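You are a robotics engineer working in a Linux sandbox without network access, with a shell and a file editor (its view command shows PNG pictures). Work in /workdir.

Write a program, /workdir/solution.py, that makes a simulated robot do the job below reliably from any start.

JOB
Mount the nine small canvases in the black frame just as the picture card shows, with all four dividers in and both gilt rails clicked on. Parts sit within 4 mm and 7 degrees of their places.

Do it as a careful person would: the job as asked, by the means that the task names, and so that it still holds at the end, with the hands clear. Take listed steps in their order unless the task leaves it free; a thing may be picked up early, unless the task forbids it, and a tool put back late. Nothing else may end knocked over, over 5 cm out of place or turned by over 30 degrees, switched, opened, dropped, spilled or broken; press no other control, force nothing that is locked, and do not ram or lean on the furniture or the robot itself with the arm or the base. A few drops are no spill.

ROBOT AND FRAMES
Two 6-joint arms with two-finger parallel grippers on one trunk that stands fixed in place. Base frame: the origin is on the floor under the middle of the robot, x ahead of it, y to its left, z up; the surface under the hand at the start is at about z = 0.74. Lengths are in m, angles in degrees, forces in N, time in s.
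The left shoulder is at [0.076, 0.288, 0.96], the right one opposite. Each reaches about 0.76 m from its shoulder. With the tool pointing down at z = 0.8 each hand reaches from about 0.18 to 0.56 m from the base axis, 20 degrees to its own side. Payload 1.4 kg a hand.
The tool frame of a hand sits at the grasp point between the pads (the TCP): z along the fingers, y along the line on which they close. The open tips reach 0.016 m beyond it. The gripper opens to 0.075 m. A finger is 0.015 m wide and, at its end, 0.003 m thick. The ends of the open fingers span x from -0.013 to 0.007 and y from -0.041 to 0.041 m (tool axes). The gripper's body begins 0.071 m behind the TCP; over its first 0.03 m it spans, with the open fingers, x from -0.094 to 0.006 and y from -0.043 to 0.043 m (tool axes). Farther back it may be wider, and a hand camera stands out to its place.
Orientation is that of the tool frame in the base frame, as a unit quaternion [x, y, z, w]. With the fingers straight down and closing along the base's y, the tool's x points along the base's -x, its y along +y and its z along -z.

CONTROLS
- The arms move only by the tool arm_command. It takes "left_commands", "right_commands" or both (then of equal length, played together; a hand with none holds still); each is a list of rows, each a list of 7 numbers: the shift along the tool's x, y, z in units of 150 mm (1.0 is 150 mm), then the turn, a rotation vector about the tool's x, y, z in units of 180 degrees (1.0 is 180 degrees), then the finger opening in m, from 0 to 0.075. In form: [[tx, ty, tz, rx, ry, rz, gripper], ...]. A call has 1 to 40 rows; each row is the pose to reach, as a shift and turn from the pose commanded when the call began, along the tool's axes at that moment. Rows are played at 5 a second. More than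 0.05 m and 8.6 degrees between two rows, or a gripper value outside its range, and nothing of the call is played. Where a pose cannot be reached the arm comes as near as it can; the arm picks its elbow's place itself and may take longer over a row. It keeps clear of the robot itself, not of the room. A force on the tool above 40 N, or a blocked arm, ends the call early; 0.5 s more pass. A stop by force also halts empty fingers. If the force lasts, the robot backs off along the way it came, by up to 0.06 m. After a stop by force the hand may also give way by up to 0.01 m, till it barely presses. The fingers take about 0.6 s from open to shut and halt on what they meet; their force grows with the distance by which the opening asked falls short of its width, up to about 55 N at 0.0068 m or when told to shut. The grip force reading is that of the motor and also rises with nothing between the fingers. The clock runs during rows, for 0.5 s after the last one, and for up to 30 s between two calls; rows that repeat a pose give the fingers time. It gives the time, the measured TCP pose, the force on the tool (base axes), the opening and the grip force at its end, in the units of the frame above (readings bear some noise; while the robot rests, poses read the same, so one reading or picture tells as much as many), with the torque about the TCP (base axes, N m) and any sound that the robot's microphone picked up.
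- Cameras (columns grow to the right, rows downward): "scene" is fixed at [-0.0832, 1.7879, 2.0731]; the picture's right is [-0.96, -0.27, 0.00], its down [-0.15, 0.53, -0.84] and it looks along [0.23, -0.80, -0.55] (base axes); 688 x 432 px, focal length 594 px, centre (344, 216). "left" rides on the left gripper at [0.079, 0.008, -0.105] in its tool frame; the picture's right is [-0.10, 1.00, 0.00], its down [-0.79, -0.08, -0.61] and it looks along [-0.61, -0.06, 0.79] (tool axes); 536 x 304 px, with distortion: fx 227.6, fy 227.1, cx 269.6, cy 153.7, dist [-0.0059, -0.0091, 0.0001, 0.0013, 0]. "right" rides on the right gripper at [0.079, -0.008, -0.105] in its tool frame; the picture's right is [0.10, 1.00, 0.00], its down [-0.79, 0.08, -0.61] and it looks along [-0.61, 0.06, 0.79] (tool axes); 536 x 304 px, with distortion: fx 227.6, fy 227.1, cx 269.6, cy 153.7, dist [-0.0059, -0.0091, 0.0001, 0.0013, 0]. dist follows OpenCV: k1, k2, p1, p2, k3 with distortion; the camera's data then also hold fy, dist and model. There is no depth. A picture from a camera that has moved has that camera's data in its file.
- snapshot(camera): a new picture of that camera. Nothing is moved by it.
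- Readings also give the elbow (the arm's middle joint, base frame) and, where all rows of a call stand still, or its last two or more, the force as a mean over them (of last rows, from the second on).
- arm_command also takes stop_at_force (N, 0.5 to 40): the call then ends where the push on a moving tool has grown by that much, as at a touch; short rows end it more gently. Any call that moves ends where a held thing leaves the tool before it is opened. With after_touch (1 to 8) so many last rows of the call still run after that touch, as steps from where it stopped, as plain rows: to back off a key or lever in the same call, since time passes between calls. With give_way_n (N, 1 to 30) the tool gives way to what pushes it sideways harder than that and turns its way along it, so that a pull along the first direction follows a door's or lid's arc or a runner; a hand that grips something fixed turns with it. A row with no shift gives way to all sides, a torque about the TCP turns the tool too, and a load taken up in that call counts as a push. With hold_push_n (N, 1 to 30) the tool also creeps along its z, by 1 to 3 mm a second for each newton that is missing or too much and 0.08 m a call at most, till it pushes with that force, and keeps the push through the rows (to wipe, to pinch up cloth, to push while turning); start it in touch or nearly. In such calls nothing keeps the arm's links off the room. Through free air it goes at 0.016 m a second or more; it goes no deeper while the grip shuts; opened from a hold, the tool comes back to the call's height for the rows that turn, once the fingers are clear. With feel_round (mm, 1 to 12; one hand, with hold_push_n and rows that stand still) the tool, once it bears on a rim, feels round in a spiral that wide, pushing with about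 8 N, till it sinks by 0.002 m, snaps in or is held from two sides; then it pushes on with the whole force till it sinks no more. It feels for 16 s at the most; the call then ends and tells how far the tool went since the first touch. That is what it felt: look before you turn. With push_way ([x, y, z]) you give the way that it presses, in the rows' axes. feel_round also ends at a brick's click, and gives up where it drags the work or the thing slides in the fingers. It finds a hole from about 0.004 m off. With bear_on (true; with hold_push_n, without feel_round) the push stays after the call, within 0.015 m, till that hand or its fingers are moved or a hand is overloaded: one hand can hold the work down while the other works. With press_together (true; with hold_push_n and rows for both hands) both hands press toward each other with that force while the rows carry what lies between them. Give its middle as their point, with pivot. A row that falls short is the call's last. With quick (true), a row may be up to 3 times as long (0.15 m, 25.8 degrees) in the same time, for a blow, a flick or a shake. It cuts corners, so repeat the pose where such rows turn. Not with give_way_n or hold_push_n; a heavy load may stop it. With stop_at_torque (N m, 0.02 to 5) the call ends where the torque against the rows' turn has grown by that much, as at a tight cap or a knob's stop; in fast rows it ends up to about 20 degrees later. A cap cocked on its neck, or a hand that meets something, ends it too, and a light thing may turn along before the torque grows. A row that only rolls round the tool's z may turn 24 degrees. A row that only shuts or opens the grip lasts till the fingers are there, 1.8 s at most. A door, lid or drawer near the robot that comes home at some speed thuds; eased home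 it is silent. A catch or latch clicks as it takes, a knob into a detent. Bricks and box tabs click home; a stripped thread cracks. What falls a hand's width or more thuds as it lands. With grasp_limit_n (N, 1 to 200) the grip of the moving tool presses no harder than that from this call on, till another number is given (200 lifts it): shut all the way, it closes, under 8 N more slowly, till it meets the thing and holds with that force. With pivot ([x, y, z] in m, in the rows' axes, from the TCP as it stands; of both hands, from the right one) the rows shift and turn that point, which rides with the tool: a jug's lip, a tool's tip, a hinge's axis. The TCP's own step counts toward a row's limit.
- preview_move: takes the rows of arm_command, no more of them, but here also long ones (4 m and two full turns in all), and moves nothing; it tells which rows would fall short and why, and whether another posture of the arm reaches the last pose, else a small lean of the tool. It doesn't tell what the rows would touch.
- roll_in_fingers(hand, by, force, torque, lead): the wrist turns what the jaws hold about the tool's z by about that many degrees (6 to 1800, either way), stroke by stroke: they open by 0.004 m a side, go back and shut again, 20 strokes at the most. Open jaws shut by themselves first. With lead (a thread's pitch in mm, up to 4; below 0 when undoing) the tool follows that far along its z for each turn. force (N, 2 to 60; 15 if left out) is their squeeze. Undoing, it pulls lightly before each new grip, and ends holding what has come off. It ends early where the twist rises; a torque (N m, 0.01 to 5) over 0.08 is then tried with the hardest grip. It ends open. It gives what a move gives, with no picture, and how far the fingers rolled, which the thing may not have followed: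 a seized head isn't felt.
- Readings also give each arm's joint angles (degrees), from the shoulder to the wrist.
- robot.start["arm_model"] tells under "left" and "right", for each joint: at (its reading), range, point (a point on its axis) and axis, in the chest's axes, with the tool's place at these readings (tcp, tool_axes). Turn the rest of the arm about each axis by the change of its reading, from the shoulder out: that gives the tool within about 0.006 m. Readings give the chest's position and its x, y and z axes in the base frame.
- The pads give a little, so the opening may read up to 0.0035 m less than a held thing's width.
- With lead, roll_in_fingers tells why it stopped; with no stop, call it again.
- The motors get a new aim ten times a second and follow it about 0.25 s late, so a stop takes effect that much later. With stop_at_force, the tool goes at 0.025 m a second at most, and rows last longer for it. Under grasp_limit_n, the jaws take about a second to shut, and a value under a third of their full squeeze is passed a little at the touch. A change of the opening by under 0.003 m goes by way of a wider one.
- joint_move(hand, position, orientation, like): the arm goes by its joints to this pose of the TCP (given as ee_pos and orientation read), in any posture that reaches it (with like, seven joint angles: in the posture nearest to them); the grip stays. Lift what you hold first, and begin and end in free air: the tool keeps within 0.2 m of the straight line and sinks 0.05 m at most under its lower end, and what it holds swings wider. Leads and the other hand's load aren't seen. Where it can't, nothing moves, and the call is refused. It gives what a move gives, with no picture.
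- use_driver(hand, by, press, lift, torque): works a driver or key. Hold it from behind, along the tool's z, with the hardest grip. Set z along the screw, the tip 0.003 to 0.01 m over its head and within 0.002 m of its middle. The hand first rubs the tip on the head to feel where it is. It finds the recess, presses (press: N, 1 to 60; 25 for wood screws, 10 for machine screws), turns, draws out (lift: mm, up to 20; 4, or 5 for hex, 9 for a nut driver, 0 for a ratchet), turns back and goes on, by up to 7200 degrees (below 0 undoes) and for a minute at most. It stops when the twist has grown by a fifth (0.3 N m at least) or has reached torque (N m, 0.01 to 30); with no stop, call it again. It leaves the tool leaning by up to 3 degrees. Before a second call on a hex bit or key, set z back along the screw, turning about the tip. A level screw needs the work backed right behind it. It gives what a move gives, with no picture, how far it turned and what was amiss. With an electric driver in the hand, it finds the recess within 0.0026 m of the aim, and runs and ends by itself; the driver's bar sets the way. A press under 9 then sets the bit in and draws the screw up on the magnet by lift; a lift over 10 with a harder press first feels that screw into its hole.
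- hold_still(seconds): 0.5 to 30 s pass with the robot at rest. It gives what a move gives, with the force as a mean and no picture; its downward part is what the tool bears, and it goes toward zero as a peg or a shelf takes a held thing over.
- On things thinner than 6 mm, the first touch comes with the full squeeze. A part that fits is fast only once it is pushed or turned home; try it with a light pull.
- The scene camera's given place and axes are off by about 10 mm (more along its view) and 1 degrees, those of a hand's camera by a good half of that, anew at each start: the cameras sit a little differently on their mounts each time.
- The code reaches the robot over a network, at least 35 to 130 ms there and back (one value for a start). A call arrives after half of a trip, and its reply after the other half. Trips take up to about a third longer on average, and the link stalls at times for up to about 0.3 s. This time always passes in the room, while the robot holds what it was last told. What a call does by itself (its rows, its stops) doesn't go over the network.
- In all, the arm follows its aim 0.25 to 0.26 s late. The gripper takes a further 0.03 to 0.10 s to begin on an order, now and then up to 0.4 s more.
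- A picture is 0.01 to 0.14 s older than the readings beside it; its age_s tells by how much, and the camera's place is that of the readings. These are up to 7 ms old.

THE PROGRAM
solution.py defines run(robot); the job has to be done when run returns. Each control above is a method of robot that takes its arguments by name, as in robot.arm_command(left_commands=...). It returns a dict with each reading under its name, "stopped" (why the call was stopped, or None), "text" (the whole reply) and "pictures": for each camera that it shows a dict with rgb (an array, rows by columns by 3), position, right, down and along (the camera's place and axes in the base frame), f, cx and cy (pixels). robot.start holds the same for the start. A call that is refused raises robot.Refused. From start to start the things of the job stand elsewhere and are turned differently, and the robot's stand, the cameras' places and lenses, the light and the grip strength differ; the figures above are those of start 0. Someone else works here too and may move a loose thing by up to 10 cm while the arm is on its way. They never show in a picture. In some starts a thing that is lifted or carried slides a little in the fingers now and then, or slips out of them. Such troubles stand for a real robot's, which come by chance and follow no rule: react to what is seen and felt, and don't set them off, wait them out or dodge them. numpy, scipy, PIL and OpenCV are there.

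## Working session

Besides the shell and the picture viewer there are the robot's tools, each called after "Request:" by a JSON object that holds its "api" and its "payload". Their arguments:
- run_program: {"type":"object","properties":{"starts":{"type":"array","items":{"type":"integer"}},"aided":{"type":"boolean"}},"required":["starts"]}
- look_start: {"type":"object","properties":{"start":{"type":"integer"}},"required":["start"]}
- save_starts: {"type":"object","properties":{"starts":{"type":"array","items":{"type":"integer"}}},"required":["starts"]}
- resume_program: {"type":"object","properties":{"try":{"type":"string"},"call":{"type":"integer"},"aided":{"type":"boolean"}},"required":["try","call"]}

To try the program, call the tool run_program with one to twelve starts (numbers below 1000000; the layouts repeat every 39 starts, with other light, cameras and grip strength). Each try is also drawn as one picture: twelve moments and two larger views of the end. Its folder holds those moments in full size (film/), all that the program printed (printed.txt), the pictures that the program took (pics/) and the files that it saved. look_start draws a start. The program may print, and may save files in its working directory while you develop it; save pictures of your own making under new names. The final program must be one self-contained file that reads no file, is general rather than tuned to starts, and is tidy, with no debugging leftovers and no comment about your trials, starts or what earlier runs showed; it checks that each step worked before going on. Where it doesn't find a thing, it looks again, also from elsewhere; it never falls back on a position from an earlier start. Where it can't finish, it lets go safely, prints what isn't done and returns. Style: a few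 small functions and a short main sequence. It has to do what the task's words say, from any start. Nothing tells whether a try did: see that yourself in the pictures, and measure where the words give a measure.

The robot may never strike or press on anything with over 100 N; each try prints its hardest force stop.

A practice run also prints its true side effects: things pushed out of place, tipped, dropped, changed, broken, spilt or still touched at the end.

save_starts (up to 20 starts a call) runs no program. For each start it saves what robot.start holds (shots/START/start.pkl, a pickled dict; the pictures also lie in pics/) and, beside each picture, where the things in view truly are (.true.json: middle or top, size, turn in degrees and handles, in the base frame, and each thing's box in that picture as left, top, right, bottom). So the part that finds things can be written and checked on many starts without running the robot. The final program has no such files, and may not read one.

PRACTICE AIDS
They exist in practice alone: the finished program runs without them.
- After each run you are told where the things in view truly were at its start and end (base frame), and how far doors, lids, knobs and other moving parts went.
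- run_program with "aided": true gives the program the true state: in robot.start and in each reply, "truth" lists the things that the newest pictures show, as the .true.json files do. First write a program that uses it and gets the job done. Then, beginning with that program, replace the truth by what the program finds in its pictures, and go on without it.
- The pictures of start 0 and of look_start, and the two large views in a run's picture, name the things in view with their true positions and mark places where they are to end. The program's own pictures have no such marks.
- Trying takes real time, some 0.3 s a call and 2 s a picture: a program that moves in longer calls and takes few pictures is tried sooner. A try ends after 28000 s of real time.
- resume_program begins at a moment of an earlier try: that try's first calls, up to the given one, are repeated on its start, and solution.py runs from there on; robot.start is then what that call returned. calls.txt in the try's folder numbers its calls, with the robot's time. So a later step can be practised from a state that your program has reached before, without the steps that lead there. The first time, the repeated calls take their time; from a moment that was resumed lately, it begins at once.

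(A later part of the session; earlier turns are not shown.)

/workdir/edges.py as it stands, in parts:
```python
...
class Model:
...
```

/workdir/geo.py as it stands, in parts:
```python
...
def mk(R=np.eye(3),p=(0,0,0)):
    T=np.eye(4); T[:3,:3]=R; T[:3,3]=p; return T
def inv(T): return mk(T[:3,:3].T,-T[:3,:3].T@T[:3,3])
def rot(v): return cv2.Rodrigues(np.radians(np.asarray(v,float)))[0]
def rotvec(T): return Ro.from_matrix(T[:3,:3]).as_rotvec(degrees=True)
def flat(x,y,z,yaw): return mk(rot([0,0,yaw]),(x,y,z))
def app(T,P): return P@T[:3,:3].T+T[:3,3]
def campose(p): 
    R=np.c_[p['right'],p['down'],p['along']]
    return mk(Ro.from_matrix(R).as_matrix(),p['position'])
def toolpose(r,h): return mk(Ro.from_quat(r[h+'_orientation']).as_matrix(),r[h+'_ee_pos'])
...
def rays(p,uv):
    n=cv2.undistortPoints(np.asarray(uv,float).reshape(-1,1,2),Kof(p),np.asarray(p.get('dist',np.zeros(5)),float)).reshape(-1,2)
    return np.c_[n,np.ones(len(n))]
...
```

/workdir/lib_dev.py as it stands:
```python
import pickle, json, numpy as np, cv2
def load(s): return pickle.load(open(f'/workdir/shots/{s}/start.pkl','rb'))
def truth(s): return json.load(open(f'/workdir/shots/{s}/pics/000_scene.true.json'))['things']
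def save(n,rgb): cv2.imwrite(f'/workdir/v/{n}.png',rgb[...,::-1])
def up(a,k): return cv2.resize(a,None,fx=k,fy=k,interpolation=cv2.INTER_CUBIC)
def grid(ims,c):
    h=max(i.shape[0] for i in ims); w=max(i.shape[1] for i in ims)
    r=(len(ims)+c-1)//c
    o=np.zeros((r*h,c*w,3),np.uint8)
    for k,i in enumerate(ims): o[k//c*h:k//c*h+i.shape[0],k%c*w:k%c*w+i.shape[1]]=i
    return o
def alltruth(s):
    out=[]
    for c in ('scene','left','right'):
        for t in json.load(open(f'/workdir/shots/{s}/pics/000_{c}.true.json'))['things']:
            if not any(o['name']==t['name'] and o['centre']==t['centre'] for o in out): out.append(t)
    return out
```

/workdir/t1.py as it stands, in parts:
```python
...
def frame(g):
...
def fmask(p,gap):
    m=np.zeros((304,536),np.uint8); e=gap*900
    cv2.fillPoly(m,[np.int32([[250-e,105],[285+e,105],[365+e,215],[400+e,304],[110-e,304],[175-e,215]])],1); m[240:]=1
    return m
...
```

View /workdir/v/a.png

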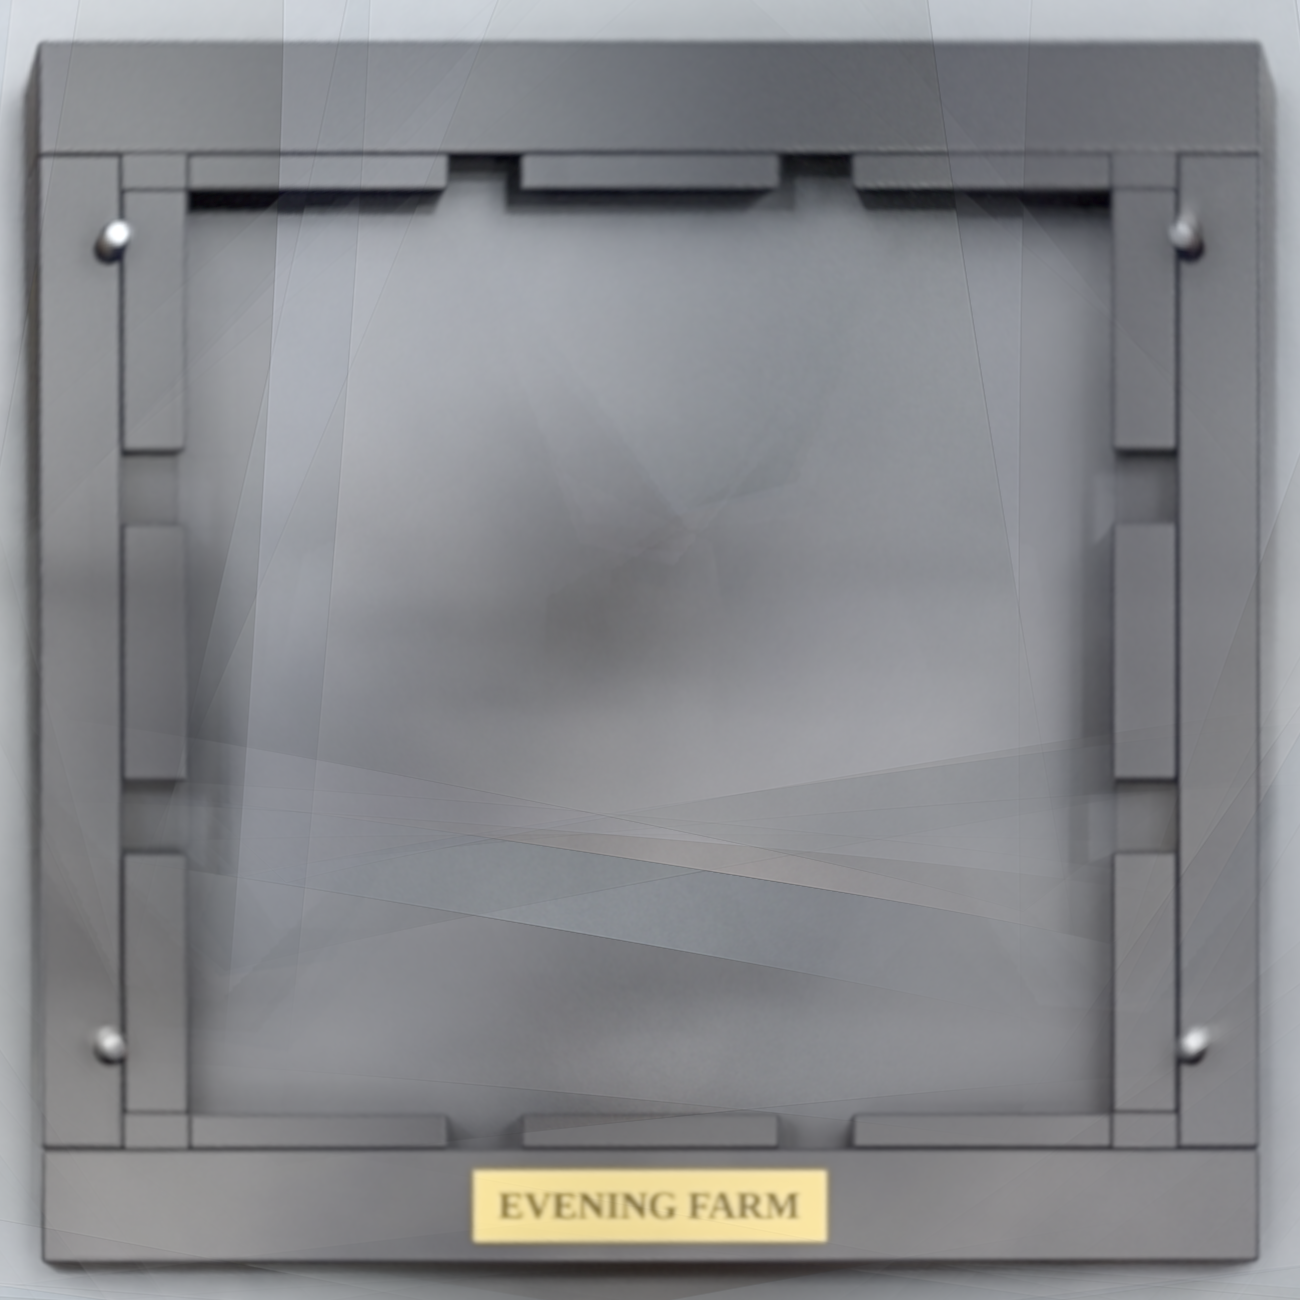

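```bash
cd /workdir; cat > kin.py <<'E'
from geo import *
def screw(point,axis,deg):
    R=rot(np.asarray(axis)/np.linalg.norm(axis)*deg); return mk(R,point-R@point)
ACT=[0,1,3,4,5,6]
def fk(m,q,chest=mk(p=(0,0,0.96))):
    T=chest
    for i in ACT: T=T@screw(np.array(m['point'][i]),m['axis'][i],q[i]-m['at'][i])
    return T@mk(Ro.from_matrix(np.array(m['tool_axes']).T).as_matrix(),m['tcp'])
E
cat > t3.py <<'E'
from lib_dev import *; from kin import *
from scipy.optimize import least_squares
np.set_printoptions(suppress=True,linewidth=200,precision=2)
V,G=pickle.load(open('V.pkl','rb'))
def vec(E): return np.r_[E[:3,3]*1000,rotvec(E)]
def tw(x): return mk(rot(x[3:]),x[:3]/1000)
for h in ('left','right'):
  for s in (0,23):
    m=load(s)['arm_model'][h]; q=np.array([0,0,0,90,90,90,0.]); T=mk(); 
    for i in ACT:
        print(h,i,app(T,np.array(m['point'][i])).round(4).tolist(),(T[:3,:3]@m['axis'][i]).round(4).tolist()) if s==0 else 0
        T=T@screw(np.array(m['point'][i]),m['axis'][i],q[i]-m['at'][i])
    print(fk(m,q)[:3].round(4).tolist())
for s in (0,11,23,18,37):
  for h in ('right','left'):
    W=[v for v in V if v['s']==s and v['h']==h and v['q']>.7]; m=load(s)['arm_model'][h]
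    Q=[np.array(v['l']['r'][h+'_joint angles']) for v in W]
    X=[inv(toolpose(v['l']['r'],h))@campose(v['p']) for v in W]; X0=mk(Ro.from_matrix([x[:3,:3] for x in X]).mean().as_matrix(),np.mean([x[:3,3] for x in X],0))
    e=np.array([vec(inv(fk(m,q))@toolpose(v['l']['r'],h)) for q,v in zip(Q,W)])
    print(s,h,len(W),'fk-read',e.mean(0),e.std(0),'cam sd',np.std([vec(inv(X0)@x) for x in X],0))
    def res(x,pri=True):
        o=[]
        for v,q in zip(W,Q):
            dq=np.zeros(7); dq[ACT]=x[:6]
            T=campose(v['p'])@inv(X0)@inv(fk(m,q))@fk(m,q+dq)@tw(x[6:12])
            E=inv(T)@v['F']@flat(x[12]/1000,x[13]/1000,0,x[14])@inv(v['T'])@inv(X0)
            o.append(vec(E)*[1,1,1,4,4,4])
        return np.r_[np.ravel(o),x/np.r_[[5]*6,[10]*3,[2]*3,.5,.5,.5]] if pri else np.array(o)/[1,1,1,4,4,4]
    r=least_squares(res,np.zeros(15)); print('    dq',r.x[:6],'mount',r.x[6:12],r.x[12:],'res',res(r.x,False).std(0))
    if s==23: print(res(r.x,False))
E
python3 t3.py
```

```text
left 0 [0.06, 0.3, -0.0409] [0.0, 0.0, -1.0]
left 1 [0.08, 0.3, 0.0] [-0.0001, 1.0, 0.0]
left 3 [0.08, 0.3, 0.264] [-0.0001, 1.0, 0.0]
left 4 [0.325, 0.3, 0.324] [-0.0001, 1.0, 0.0]
left 5 [0.3645, 0.3, 0.25] [1.0, 0.0001, 0.0]
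left 6 [0.325, 0.3, 0.2147] [0.0, -0.0, 1.0]
[[-1.0, -0.0001, -0.0, 0.281], [-0.0001, 1.0, 0.0, 0.3001], [0.0, 0.0, -1.0, 1.0437]]
[[-1.0, 0.0, 0.0, 0.281], [0.0, 1.0, 0.0, 0.3], [-0.0, 0.0, -1.0, 1.0437]]
right 0 [0.06, -0.3, -0.0409] [0.0, 0.0, 1.0]
right 1 [0.08, -0.3, 0.0] [-0.0001, 1.0, 0.0]
right 3 [0.0799, -0.3, 0.264] [-0.0001, 1.0, 0.0]
right 4 [0.3249, -0.3, 0.324] [-0.0001, 1.0, 0.0]
right 5 [0.3645, -0.3, 0.25] [-1.0, -0.0, -0.0001]
right 6 [0.325, -0.3, 0.2147] [0.0001, -0.0, -1.0]
[[-1.0, -0.0, 0.0001, 0.2811], [-0.0, 1.0, 0.0, -0.3], [-0.0001, 0.0, -1.0, 1.0437]]
[[-1.0, -0.0001, -0.0002, 0.281], [-0.0001, 1.0, 0.0, -0.3], [0.0002, 0.0, -1.0, 1.0437]]
0 right 13 fk-read [-0.06 -0.08  0.01  0.   -0.04 -0.  ] [0.28 0.19 0.23 0.07 0.05 0.05] cam sd [0.23 0.36 0.31 0.07 0.04 0.05]
    dq [ 0.74  0.57 -0.57  0.02  1.   -4.27] mount [ 4.73 -4.24 -3.44  0.29 -0.35 -0.55] [ 0.15 -0.06  0.79] res [0.84 0.62 0.65 0.18 0.2  0.12]
0 left 13 fk-read [-0.1   0.03 -0.09 -0.01 -0.01  0.01] [0.27 0.21 0.2  0.05 0.05 0.05] cam sd [0.17 0.24 0.19 0.05 0.06 0.06]
    dq [ 0.63 -0.3   1.2  -1.67  1.14 -2.91] mount [-11.02   1.93  11.16  -0.18  -0.56   0.41] [ 0.45  0.55 -0.11] res [0.94 0.61 0.58 0.16 0.15 0.2 ]
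11 right 7 fk-read [ 0.01  0.02  0.    0.02  0.01 -0.01] [0.32 0.15 0.09 0.05 0.04 0.04] cam sd [0.32 0.12 0.12 0.04 0.05 0.04]
    dq [-0.16  1.6  -2.28  3.2   2.25 -1.63] mount [-6.82  2.34  3.31  0.77 -0.43 -0.33] [ 0.33 -0.49 -0.52] res [0.81 1.43 1.14 0.08 0.2  0.15]
11 left 12 fk-read [ 0.01  0.05 -0.03  0.01  0.03 -0.03] [0.32 0.21 0.26 0.06 0.07 0.05] cam sd [0.13 0.18 0.18 0.05 0.05 0.04]
    dq [-1.08  0.8  -0.28  1.04 -0.67  0.75] mount [-1.59 -3.04 -1.89  0.39 -0.39 -0.03] [-0.51 -0.71  0.14] res [1.11 1.21 0.8  0.29 0.24 0.19]
23 right 13 fk-read [-0.04 -0.04  0.    0.02 -0.03  0.01] [0.28 0.15 0.15 0.07 0.08 0.04] cam sd [0.26 0.35 0.31 0.04 0.06 0.06]
    dq [-0.1  -0.86  1.84 -2.16  0.13  4.8 ] mount [ 2.01  4.45 -7.32 -0.57 -0.61  0.63] [-0.42  0.61 -0.15] res [0.85 0.78 1.31 0.24 0.21 0.13]
[[ 1.53  0.54 -2.67  0.01  0.12  0.1 ]
 [ 1.06  0.9  -1.08 -0.05  0.03 -0.07]
 [ 0.34  0.5   0.19 -0.03 -0.02 -0.1 ]
 [ 0.24 -1.14  2.98  0.58  0.09  0.15]
 [-1.71 -0.38  0.23 -0.46 -0.06 -0.04]
 [-0.61 -1.42  0.14 -0.11  0.23 -0.04]
 [-0.41  1.1  -0.33 -0.13  0.25 -0.2 ]
 [-0.49  0.52 -0.54  0.28 -0.03 -0.02]
 [ 0.13  0.58 -1.49  0.19  0.1   0.27]
 [ 1.16  0.38  0.91  0.07  0.11  0.1 ]
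 [-0.47 -0.06  0.12 -0.07 -0.46 -0.12]
 [-0.75 -0.56  1.17 -0.12 -0.45  0.12]
 [ 0.02 -0.91  0.31 -0.16  0.08 -0.15]]
23 left 13 fk-read [-0.09 -0.02  0.13  0.05 -0.   -0.03] [0.24 0.26 0.2  0.05 0.05 0.06] cam sd [0.19 0.15 0.21 0.06 0.06 0.05]
    dq [ 0.07 -0.1   0.84 -0.84 -0.11 -2.76] mount [ 9.47  2.13 -5.13 -0.22 -0.16  0.38] [ 0.17  0.18 -0.24] res [0.92 0.6  0.66 0.21 0.23 0.16]
[[ 0.68  0.03 -0.87 -0.15  0.1  -0.14]
 [ 1.27 -0.32 -0.57 -0.03  0.02  0.09]
 [ 0.25 -0.05 -0.34  0.    0.    0.08]
 [-0.67 -0.63  0.49  0.55  0.09  0.14]
 [-1.25  1.21  0.63 -0.07  0.04 -0.14]
 [ 0.89 -0.68 -0.65  0.12  0.28  0.21]
 [ 0.43  0.63  1.02 -0.08  0.32  0.22]
 [-1.1  -1.08 -0.65 -0.36  0.02  0.01]
 [ 0.46  0.35 -0.32 -0.05 -0.08 -0.23]
 [ 0.83  0.26  0.4  -0.26  0.17 -0.27]
 [-0.37 -0.31  0.12  0.1  -0.4   0.06]
 [-1.82  0.01  1.17  0.02 -0.52 -0.12]
 [ 0.48  0.59 -0.49  0.19 -0.05  0.09]]
18 right 8 fk-read [ 0.15 -0.19  0.12  0.07 -0.01  0.01] [0.19 0.09 0.2  0.07 0.05 0.07] cam sd [0.2  0.22 0.14 0.05 0.05 0.05]
    dq [-1.8   0.76 -0.58  2.21 -1.14  0.47] mount [-1.81 -4.01  4.21  0.41 -0.45  0.2 ] [-0.01 -0.14 -0.67] res [0.71 0.68 0.58 0.26 0.12 0.11]
18 left 13 fk-read [-0.07  0.03 -0.07  0.02 -0.03 -0.04] [0.25 0.15 0.19 0.04 0.04 0.06] cam sd [0.23 0.27 0.39 0.04 0.04 0.05]
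    dq [ 0.37 -0.23  1.69 -2.44  0.32  0.82] mount [-5.87  3.55  3.19 -0.15  0.1  -0.24] [ 0.4   0.4  -0.41] res [1.07 0.66 0.91 0.28 0.21 0.16]
37 right 7 fk-read [-0.01  0.01  0.05 -0.   -0.01 -0.01] [0.27 0.22 0.11 0.03 0.03 0.05] cam sd [0.21 0.16 0.17 0.03 0.04 0.03]
    dq [-2.39  0.89 -1.07  4.61 -0.38 -1.53] mount [-11.14  13.89   3.48   1.04  -1.56  -0.67] [ 0.   -0.38 -1.41] res [0.95 0.91 0.98 0.22 0.22 0.14]
37 left 11 fk-read [-0.24 -0.02 -0.01 -0.   -0.03  0.01] [0.32 0.16 0.36 0.07 0.05 0.05] cam sd [0.19 0.25 0.23 0.06 0.05 0.06]
    dq [ 1.33 -0.63  1.67 -2.66  1.69 -1.6 ] mount [-2.22 -3.11  4.35 -0.07  0.23  0.35] [ 0.29  0.38 -0.86] res [1.   0.75 0.64 0.22 0.2  0.12]
```

```bash
cd /workdir; cat >> kin.py <<'E'
def ik(m,T,q):
    q=np.array(q,float)
    for it in range(20):
        A=fk(m,q); f=lambda B:np.r_[(inv(A)@B)[:3,3],np.radians(rotvec(inv(A)@B))]
        J=np.array([f(fk(m,q+np.eye(7)[i]*.01))/.01 for i in ACT]).T; d=np.linalg.solve(J,f(T)); q[ACT]+=np.clip(d,-15,15)
        if np.abs(d).max()<1e-4: break
    return q
E
cat > solution.py <<'E'
import numpy as np, pickle, os, time, sys
sys.path.insert(0,'/workdir')
from kin import *
def down(p,yaw=0,pitch=0,roll=0):
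    return mk((Ro.from_euler('z',yaw,degrees=True)*Ro.from_euler('y',180-pitch,degrees=True)*Ro.from_euler('x',roll,degrees=True)).as_matrix(),p)
LOG=[]
def run(robot):
    cmd={h:toolpose(robot.start,h) for h in ('left','right')}
    f=[t for t in robot.start['truth'] if t['name']=='floater frame'][0]
    def play(h,Ts,g=0.0):
        Ds=[inv(cmd[h])@T for T in Ts]
        r=robot.arm_command(**{h+'_commands':[list(D[:3,3]/0.15)+list(rotvec(D)/180)+[g] for D in Ds]}); cmd[h]=Ts[-1]; return r
    def go(h,T):
        D=inv(cmd[h])@T; rv=rotvec(D)
        n=int(max(np.linalg.norm(D[:3,3])/0.03,np.linalg.norm(rv)/7,1))+1
        return play(h,[cmd[h]@mk(rot(rv*k/n),D[:3,3]*k/n) for k in range(1,n+1)])
    def snap(h,r,q,tag):
        s=robot.snapshot(camera=h); LOG.append(dict(h=h,r=r,s=s,q=q,F=f,tag=tag)); 
    F=np.array([f['centre'][0],f['centre'][1],0.76])
    h='left'; m=robot.start['arm_model'][h]; one=np.array([1,1,0,1,1,1,1.])
    go('right',down([0.3,-0.35,0.95])); r=go(h,down(F+[-0.08,0,0.1])); r=go(h,down(F+[-0.08,0,0.05]))
    q0=ik(m,cmd[h],r[h+'_joint angles'])
    for k in list(range(0,8))+list(range(8,-8,-1))+list(range(-8,1)):
        q=q0+k*0.15*one; r=play(h,[fk(m,q)]); snap(h,r,q,'step')
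    rs=np.random.RandomState(0); pat=np.array([1,.5,0,-.7,1,1,1.])
    for mode in ('d1','d2','plain'):
      for k in range(7):
        q=q0+rs.randn(7)*0.5*one; play(h,[fk(m,q+rs.randn(7)*one)]*2)
        if mode=='d1': r=play(h,[fk(m,q+pat*a*(-1)**j) for j,a in enumerate(np.linspace(2,0,30))])
        elif mode=='d2': r=play(h,[fk(m,q+pat*a*(-1)**(j//2)) for j,a in enumerate(np.linspace(1.3,0,40))])
        else: r=play(h,[fk(m,q)]*10)
        snap(h,r,q,mode)
    pickle.dump(LOG,open('log.pkl','wb'))
E
cat > t4.py <<'E'
from t1 import *; from kin import *
import sys
np.set_printoptions(suppress=True,linewidth=200,precision=2)
G=dict(i=92.5,iy=92.5,h=16,fl=6,ex=105.5,ey=99.5,sx=11,sy=6,p=33,w=7.5,q=33,v=7.5,tw=35.3,t0=118.3,t1=103.8); m=Model(frame(G))
out=[]
for d in sys.argv[1:]:
    s=int(d.split('start')[1]); L=pickle.load(open(d+'/log.pkl','rb')); h='left'; am=load(s)['arm_model'][h]; E=None; rows=[]
    X0=inv(toolpose(L[0]['r'],h))@campose(L[0]['s']['pictures'][h])
    for l in L:
        p=l['s']['pictures'][h]; F=flat(*l['F']['centre'][:2],0.74,l['F']['yaw']); T0=inv(campose(p))@F
        if E is None:
            T,q,info=max((fit(p,m,T0,np.array([.03,.03,.03,8,8,8]),mask=fmask(p,0),ranges=(25,20,16,10,6,4,3,2),T=T0@flat(0,0,0,a)) for a in (-5,0,5)),key=lambda x:x[1]); E=T@inv(T0)
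        T,q,info=fit(p,m,E@T0,np.array([.01,.01,.01,3,3,3]),mask=fmask(p,0))
        qr=ik(am,campose(p)@inv(X0),l['q']); qt=ik(am,F@inv(T)@E@inv(X0),l['q'])
        rows.append(np.r_[l['q'][ACT],qr[ACT],qt[ACT],(F@inv(T)@E@inv(X0))[:3,3]*1000-fk(am,l['q'])[:3,3]*1000,toolpose(l['r'],h)[:3,3]*1000-fk(am,l['q'])[:3,3]*1000])
    R=np.array(rows); tags=np.array([l['tag'] for l in L]); S=R[tags=='step']
    im=np.full((300,1800,3),255,np.uint8)
    for j in range(6):
        for o,c in ((6,(255,0,0)),(12,(0,0,255))):
            pts=np.c_[150+300*j+(S[:,j]-S[0,j])*100,150-(S[:,o+j]-S[0,j])*100].astype(np.int32); cv2.polylines(im,[pts],False,c,1,cv2.LINE_AA)
            for u in pts: cv2.circle(im,tuple(u),2,c,-1)
        cv2.line(im,(30+300*j,270),(270+300*j,30),(180,180,180))
    out.append(im)
    for t in ('d1','d2','plain'):
        S=R[tags==t]; print(s,t,'read-cmd',(S[:,6:12]-S[:,:6]).std(0),'true-cmd',(S[:,12:18]-S[:,:6]).std(0),'xyz true',S[:,18:21].std(0),'read',S[:,21:].std(0),S[:,21:].mean(0))
save('a',np.vstack(out))
E
```

```text
(no output)
```

Request:
{"api": "run_program", "payload": {"starts": [37,23,11], "aided": true}}

```text
start 37: the program ran to its end; ended at 176 s after 132 calls; force stops 0; side effects: none; picture: runs/006_start37/film.png
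truly, at the start (base frame, m): floater frame middle [0.388, -0.085, 0.751], turned -90.0 degrees; short divider middle [0.363, 0.21, 0.757], turned -88.0 degrees; long divider middle [0.365, 0.166, 0.757], turned -88.0 degrees; short divider middle [0.366, 0.122, 0.757], turned -88.0 degrees; long divider middle [0.367, 0.078, 0.757], turned -88.0 degrees; moon canvas middle [0.468, -0.305, 0.751], turned -48.0 degrees; cloud canvas middle [0.205, -0.31, 0.751], turned 178.0 degrees; bird canvas middle [0.363, -0.313, 0.751], turned -152.0 degrees; mountain canvas middle [0.409, -0.403, 0.751], turned 3.0 degrees; sun canvas middle [0.57, -0.12, 0.751], turned -90.0 degrees; barn canvas middle [0.535, -0.447, 0.751], turned 165.0 degrees; lake canvas middle [0.205, -0.426, 0.751], turned -28.0 degrees; tree canvas middle [0.327, -0.488, 0.751], turned -30.0 degrees; field canvas middle [0.203, -0.128, 0.751], turned 156.0 degrees; gilt rail middle [0.374, 0.258, 0.747], turned -91.0 degrees; gilt rail middle [0.307, 0.34, 0.747], turned -107.0 degrees
truly, at the end (base frame, m): floater frame middle [0.388, -0.085, 0.751], turned -90.0 degrees; short divider middle [0.363, 0.21, 0.757], turned -88.0 degrees; long divider middle [0.365, 0.166, 0.757], turned -88.0 degrees; short divider middle [0.366, 0.122, 0.757], turned -88.0 degrees; long divider middle [0.367, 0.078, 0.757], turned -88.0 degrees; moon canvas middle [0.468, -0.305, 0.751], turned -48.0 degrees; cloud canvas middle [0.205, -0.31, 0.751], turned 178.0 degrees; bird canvas middle [0.363, -0.313, 0.751], turned -152.0 degrees; mountain canvas middle [0.409, -0.403, 0.751], turned 3.0 degrees; sun canvas middle [0.57, -0.12, 0.751], turned -90.0 degrees; barn canvas middle [0.535, -0.447, 0.751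], turned 165.0 degrees; lake canvas middle [0.205, -0.426, 0.751], turned -28.0 degrees; tree canvas middle [0.327, -0.488, 0.751], turned -30.0 degrees; field canvas middle [0.203, -0.128, 0.751], turned 156.0 degrees; gilt rail middle [0.307, 0.34, 0.747], turned -107.0 degrees; divider rest middle [0.365, 0.144, 0.746], turned -88.0 degrees

start 23: the program ran to its end; ended at 177 s after 132 calls; force stops 0; side effects: none; picture: runs/006_start23/film.png
truly, at the start (base frame, m): floater frame middle [0.388, -0.085, 0.751], turned -90.0 degrees; short divider middle [0.383, 0.218, 0.757], turned -91.0 degrees; long divider middle [0.382, 0.174, 0.757], turned -91.0 degrees; short divider middle [0.381, 0.13, 0.757], turned -91.0 degrees; long divider middle [0.38, 0.086, 0.757], turned -91.0 degrees; moon canvas middle [0.608, -0.274, 0.751], turned 115.0 degrees; cloud canvas middle [0.266, -0.512, 0.751], turned 58.0 degrees; bird canvas middle [0.4, -0.255, 0.751], turned 71.0 degrees; mountain canvas middle [0.47, -0.498, 0.751], turned -155.0 degrees; sun canvas middle [0.298, -0.27, 0.751], turned 18.0 degrees; barn canvas middle [0.406, -0.402, 0.751], turned -173.0 degrees; lake canvas middle [0.213, -0.305, 0.751], turned -142.0 degrees; tree canvas middle [0.513, -0.307, 0.751], turned 153.0 degrees; field canvas middle [0.212, -0.201, 0.751], turned -126.0 degrees; gilt rail middle [0.369, 0.275, 0.747], turned -89.0 degrees; gilt rail middle [0.536, 0.375, 0.747], turned -104.0 degrees
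truly, at the end (base frame, m): floater frame middle [0.388, -0.085, 0.751], turned -90.0 degrees; short divider middle [0.383, 0.218, 0.757], turned -91.0 degrees; long divider middle [0.382, 0.174, 0.757], turned -91.0 degrees; short divider middle [0.381, 0.13, 0.757], turned -91.0 degrees; long divider middle [0.38, 0.086, 0.757], turned -91.0 degrees; moon canvas middle [0.608, -0.274, 0.751], turned 115.0 degrees; cloud canvas middle [0.266, -0.512, 0.751], turned 58.0 degrees; bird canvas middle [0.4, -0.255, 0.751], turned 71.0 degrees; mountain canvas middle [0.47, -0.498, 0.751], turned -155.0 degrees; sun canvas middle [0.298, -0.27, 0.751], turned 18.0 degrees; barn canvas middle [0.406, -0.402, 0.751], turned -173.0 degrees; lake canvas middle [0.213, -0.305, 0.751], turned -142.0 degrees; tree canvas middle [0.513, -0.307, 0.751], turned 153.0 degrees; field canvas middle [0.212, -0.201, 0.751], turned -126.0 degrees; gilt rail middle [0.369, 0.275, 0.747], turned -89.0 degrees; gilt rail middle [0.536, 0.375, 0.747], turned -104.0 degrees

start 11: the program ran to its end; ended at 183 s after 132 calls; force stops 0; side effects: none; picture: runs/006_start11/film.png
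truly, at the start (base frame, m): floater frame middle [0.438, 0.015, 0.751], turned -90.0 degrees; short divider middle [0.447, 0.309, 0.757], turned -93.0 degrees; long divider middle [0.445, 0.265, 0.757], turned -93.0 degrees; short divider middle [0.443, 0.221, 0.757], turned -93.0 degrees; long divider middle [0.441, 0.177, 0.757], turned -93.0 degrees; moon canvas middle [0.517, -0.295, 0.751], turned 144.0 degrees; cloud canvas middle [0.374, -0.306, 0.751], turned -20.0 degrees; bird canvas middle [0.261, -0.01, 0.751], turned 101.0 degrees; mountain canvas middle [0.494, -0.414, 0.751], turned 161.0 degrees; sun canvas middle [0.265, -0.295, 0.751], turned 19.0 degrees; barn canvas middle [0.399, -0.179, 0.751], turned 109.0 degrees; lake canvas middle [0.637, -0.338, 0.751], turned -133.0 degrees; tree canvas middle [0.541, -0.186, 0.751], turned 5.0 degrees; field canvas middle [0.305, -0.158, 0.751], turned -48.0 degrees; gilt rail middle [0.393, 0.378, 0.747], turned -89.0 degrees; gilt rail middle [0.523, 0.428, 0.747], turned 87.0 degrees
truly, at the end (base frame, m): floater frame middle [0.438, 0.015, 0.751], turned -90.0 degrees; short divider middle [0.447, 0.309, 0.757], turned -93.0 degrees; long divider middle [0.445, 0.265, 0.757], turned -93.0 degrees; short divider middle [0.443, 0.221, 0.757], turned -93.0 degrees; long divider middle [0.441, 0.177, 0.757], turned -93.0 degrees; moon canvas middle [0.517, -0.295, 0.751], turned 144.0 degrees; cloud canvas middle [0.374, -0.306, 0.751], turned -20.0 degrees; bird canvas middle [0.261, -0.01, 0.751], turned 101.0 degrees; mountain canvas middle [0.494, -0.414, 0.751], turned 161.0 degrees; sun canvas middle [0.265, -0.295, 0.751], turned 19.0 degrees; barn canvas middle [0.399, -0.179, 0.751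], turned 109.0 degrees; lake canvas middle [0.637, -0.338, 0.751], turned -133.0 degrees; tree canvas middle [0.541, -0.186, 0.751], turned 5.0 degrees; field canvas middle [0.305, -0.158, 0.751], turned -48.0 degrees; gilt rail middle [0.393, 0.378, 0.747], turned -89.0 degrees; divider rest middle [0.444, 0.243, 0.746], turned -93.0 degrees
```

```bash
cd /workdir; python3 t4.py runs/006_*
```

```text
11 d1 read-cmd [0.04 0.09 0.19 0.14 0.05 0.13] true-cmd [0.07 0.09 0.17 0.12 0.02 0.12] xyz true [0.44 0.48 0.31] read [0.33 0.3  0.33] [0.13 0.59 0.51]
11 d2 read-cmd [0.04 0.07 0.17 0.16 0.09 0.09] true-cmd [0.04 0.08 0.19 0.18 0.13 0.09] xyz true [0.35 0.38 0.59] read [0.47 0.24 0.62] [-0.1   0.72 -0.22]
11 plain read-cmd [0.18 0.41 0.31 0.18 0.13 0.22] true-cmd [0.3  0.42 0.27 0.19 0.14 0.25] xyz true [1.46 2.15 2.91] read [1.02 1.54 2.69] [ 0.23  0.49 -0.73]
23 d1 read-cmd [0.04 0.14 0.21 0.16 0.06 0.09] true-cmd [0.05 0.15 0.21 0.18 0.07 0.1 ] xyz true [0.53 0.42 0.66] read [0.3  0.36 0.68] [ 0.03  0.16 -0.01]
23 d2 read-cmd [0.06 0.08 0.14 0.1  0.08 0.04] true-cmd [0.04 0.09 0.16 0.14 0.08 0.04] xyz true [0.31 0.31 0.79] read [0.33 0.24 0.69] [ 0.22 -0.16 -0.08]
23 plain read-cmd [0.13 0.35 0.16 0.2  0.19 0.2 ] true-cmd [0.24 0.37 0.25 0.27 0.22 0.2 ] xyz true [1.93 1.63 3.1 ] read [1.11 1.08 2.88] [-0.14  0.05 -0.97]
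37 d1 read-cmd [0.06 0.18 0.43 0.32 0.06 0.09] true-cmd [0.08 0.2  0.45 0.35 0.07 0.1 ] xyz true [0.79 0.87 1.21] read [0.49 0.82 1.19] [-0.13 -0.08  0.06]
37 d2 read-cmd [0.05 0.1  0.31 0.21 0.06 0.08] true-cmd [0.07 0.11 0.36 0.27 0.07 0.09] xyz true [0.7  0.55 1.25] read [0.73 0.56 1.14] [ 0.11 -0.31  0.21]
37 plain read-cmd [0.19 0.49 0.4  0.24 0.18 0.17] true-cmd [0.31 0.48 0.4  0.23 0.22 0.17] xyz true [2.11 2.06 3.42] read [1.32 1.52 3.25] [-0.1   0.42 -0.61]
```

View /workdir/v/a.png

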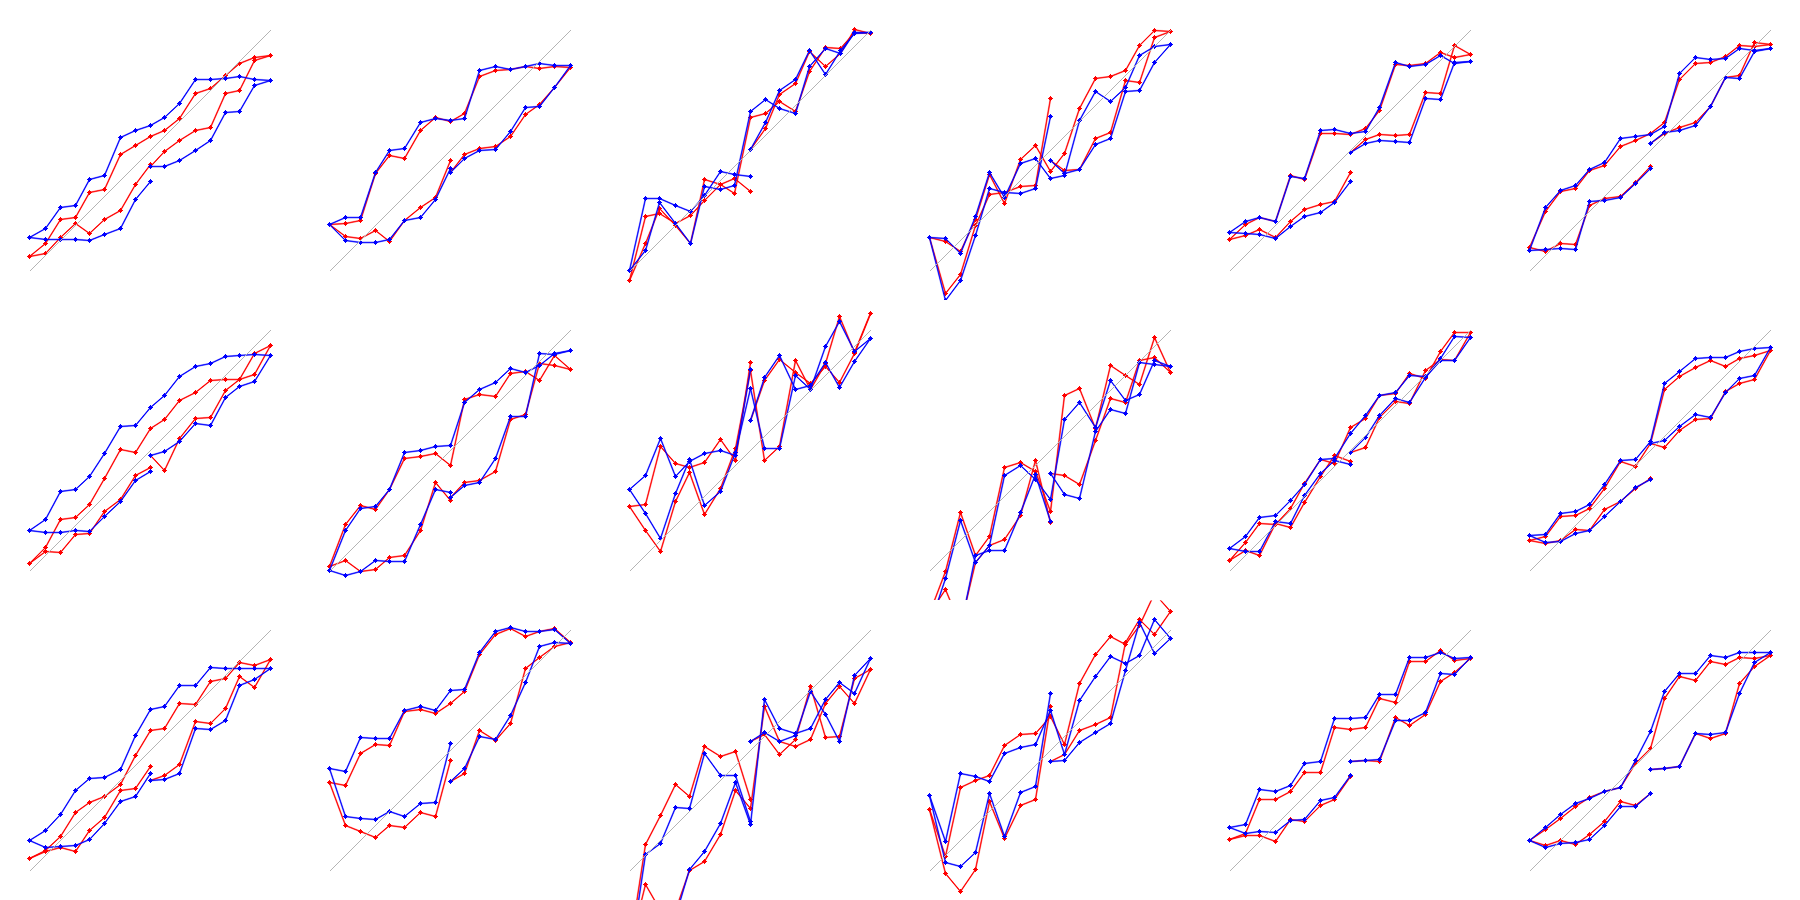

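```bash
cd /workdir; cat > t5.py <<'E'
from lib_dev import *; from geo import *
L=pickle.load(open('runs/005_start23/log.pkl','rb'))
ims=[]
for s in (23,37):
  L=pickle.load(open(f'runs/005_start{s}/log.pkl','rb'))
  for i in (0,2,3):
    a=L[i]['s']['pictures']['right']['rgb'][110:190,180:360]; ims.append(up((255*(a/255.)**.5).astype(np.uint8),3.5))
save('a',grid(ims,3))
for s in range(39):
    T=alltruth(s); c=sorted([(round(float(np.hypot(t['centre'][0]-.06,t['centre'][1]+.3)),3),t['centre'][1]) for t in T if 'canvas' in t['name']])
    print(s,c[-2:],c[0],end=' | ' if s%2==0 else '\n')
E
python3 t5.py
```

```text
0 [(0.56, -0.46), (0.641, -0.394)] (0.276, -0.335) | 1 [(0.562, -0.235), (0.582, -0.411)] (0.208, -0.285)
2 [(0.591, -0.376), (0.646, -0.271)] (0.282, -0.295) | 3 [(0.712, -0.571), (0.752, -0.458)] (0.394, -0.37)
4 [(0.404, -0.367), (0.581, -0.222)] (0.195, -0.357) | 5 [(0.501, -0.194), (0.627, -0.416)] (0.193, -0.409)
6 [(0.52, -0.267), (0.536, -0.383)] (0.23, -0.301) | 7 [(0.475, -0.397), (0.525, -0.502)] (0.182, -0.313)
8 [(0.549, -0.253), (0.572, -0.099)] (0.252, -0.162) | 9 [(0.479, -0.359), (0.652, -0.434)] (0.264, -0.399)
10 [(0.488, -0.11), (0.595, -0.171)] (0.258, -0.257) | 11 [(0.494, -0.186), (0.578, -0.338)] (0.205, -0.295)
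12 [(0.672, -0.103), (0.682, -0.541)] (0.325, -0.386) | 13 [(0.561, -0.43), (0.581, -0.292)] (0.2, -0.262)
14 [(0.669, -0.497), (0.673, -0.402)] (0.31, -0.35) | 15 [(0.536, -0.318), (0.671, -0.472)] (0.233, -0.198)
16 [(0.573, -0.188), (0.637, -0.436)] (0.302, -0.214) | 17 [(0.56, -0.302), (0.615, -0.441)] (0.226, -0.342)
18 [(0.568, -0.356), (0.577, 0.032)] (0.268, -0.267) | 19 [(0.478, -0.135), (0.634, -0.237)] (0.238, -0.186)
20 [(0.607, -0.511), (0.69, -0.341)] (0.276, -0.406) | 21 [(0.524, -0.215), (0.599, -0.333)] (0.258, -0.263)
22 [(0.528, -0.29), (0.563, -0.466)] (0.179, -0.343) | 23 [(0.455, -0.498), (0.549, -0.274)] (0.153, -0.305)
24 [(0.591, -0.334), (0.615, -0.227)] (0.283, -0.443) | 25 [(0.55, -0.457), (0.656, -0.246)] (0.233, -0.188)
26 [(0.504, -0.156), (0.511, -0.392)] (0.216, -0.253) | 27 [(0.509, -0.25), (0.603, -0.39)] (0.261, -0.299)
28 [(0.606, -0.195), (0.696, -0.286)] (0.304, -0.261) | 29 [(0.535, -0.346), (0.619, -0.485)] (0.265, -0.249)
30 [(0.618, -0.276), (0.634, -0.531)] (0.342, -0.171) | 31 [(0.56, -0.339), (0.567, -0.44)] (0.275, -0.359)
32 [(0.517, -0.271), (0.571, -0.44)] (0.236, -0.163) | 33 [(0.526, -0.166), (0.626, -0.301)] (0.197, -0.316)
34 [(0.573, -0.358), (0.648, -0.373)] (0.209, -0.379) | 35 [(0.64, -0.314), (0.697, -0.212)] (0.338, -0.337)
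36 [(0.627, -0.197), (0.68, -0.406)] (0.253, -0.292) | 37 [(0.497, -0.447), (0.541, -0.12)] (0.145, -0.31)
38 [(0.628, -0.442), (0.658, -0.362)] (0.343, -0.144) | 
```

View /workdir/v/a.png

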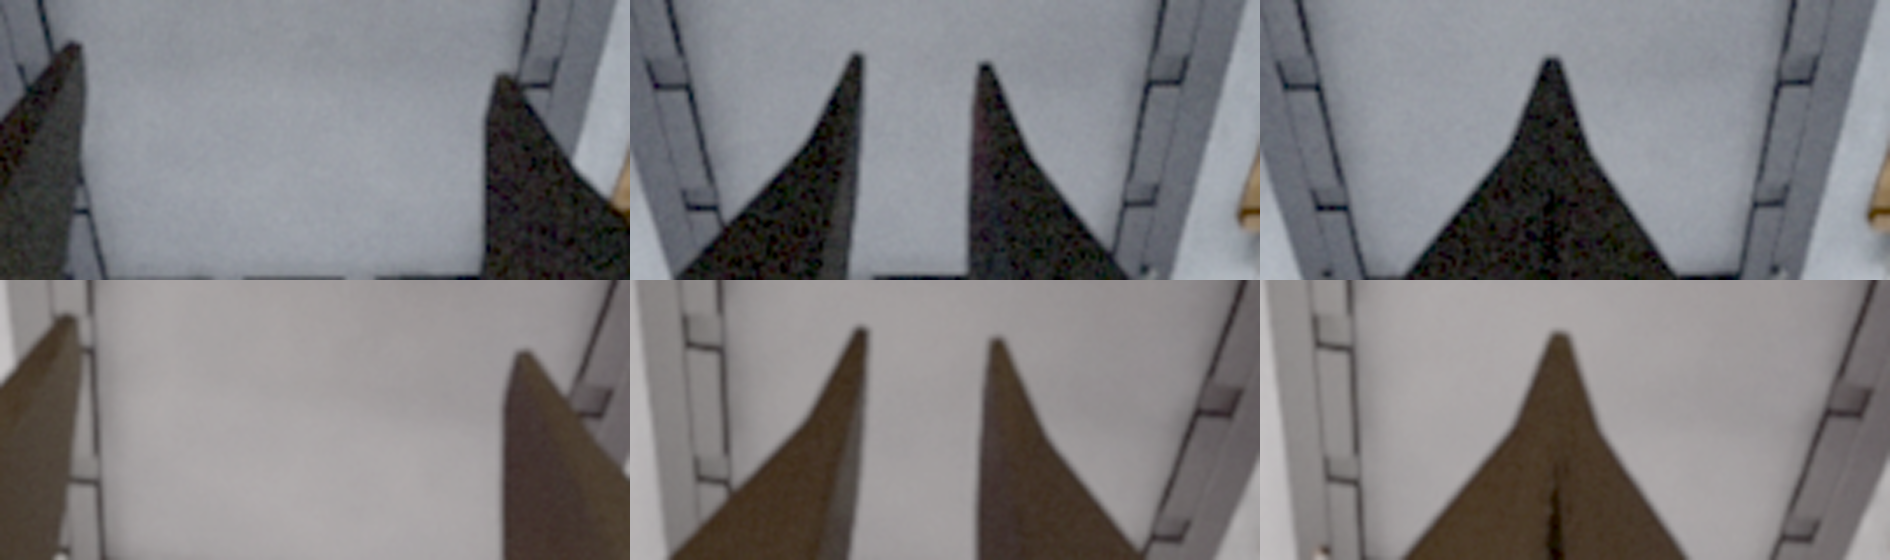

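```bash
cd /workdir; cat > t6.py <<'E'
from lib_dev import *; from edges import *
np.set_printoptions(suppress=True,linewidth=200,precision=1)
def nominal(h):
    X=[inv(toolpose(load(s),h))@campose(load(s)['pictures'][h]) for s in range(39)]
    return mk(Ro.from_matrix([x[:3,:3] for x in X]).mean().as_matrix(),np.mean([x[:3,3] for x in X],0))
X0={h:nominal(h) for h in ('left','right')}
for h in X0: print(h,(X0[h][:3,3]*1000).round(2).tolist(),rotvec(X0[h]).round(2).tolist())
L=pickle.load(open('runs/005_start23/log.pkl','rb')); p=L[0]['s']['pictures']['right']
X=mk(p=np.array([2,4.45,-7.3])/1000)@X0['right']
def cut(uv,ax,val):
    d=X[:3,:3]@rays(p,[uv])[0]; return (X[:3,3]+d*(val/1000-X[ax,3])/d[ax])*1000
for uv in ((202.6,122),(199.5,122),(110.5,200),(78,247)): print(uv,cut(uv,0,5),cut(uv,2,16))
for uv in ((204,133),(194,237)): print(uv,cut(uv,1,-37.5))
for uv in ((322.5,131),(326,131),(344,160),(390.5,200),(421.5,240)): print(uv,cut(uv,0,5),cut(uv,2,16))
for uv in ((319,144),(319.6,268)): print(uv,cut(uv,1,37.5))
E
python3 t6.py
```

```text
left [79.14, 7.79, -104.88] [-28.45, -31.37, 91.75]
right [79.32, -7.87, -105.08] [-30.56, -27.73, 81.07]
(202.6, 122) [  5.  -38.8  14.2] [  3.9 -39.3  16. ]
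(199.5, 122) [  5.  -40.7  13.9] [  3.7 -41.3  16. ]
(110.5, 200) [  5.  -60.3 -52. ] [ -80.9 -124.4   16. ]
(78, 247) [  5.  -60.2 -72.4] [-163.7 -185.7   16. ]
(204, 133) [ -0.8 -37.5  10.5]
(194, 237) [-48.9 -37.5 -33.3]
(322.5, 131) [ 5.  39.1 15.6] [ 4.8 39.2 16. ]
(326, 131) [ 5.  41.5 16. ] [ 5.  41.5 16. ]
(344, 160) [  5.   45.9 -13.8] [-18.1  60.8  16. ]
(390.5, 200) [  5.   60.8 -41.6] [-57.1 113.1  16. ]
(421.5, 240) [  5.   64.9 -62. ] [-113.2  170.8   16. ]
(319, 144) [-2.  37.5 10.4]
(319.6, 268) [-45.6  37.5 -50.2]
```

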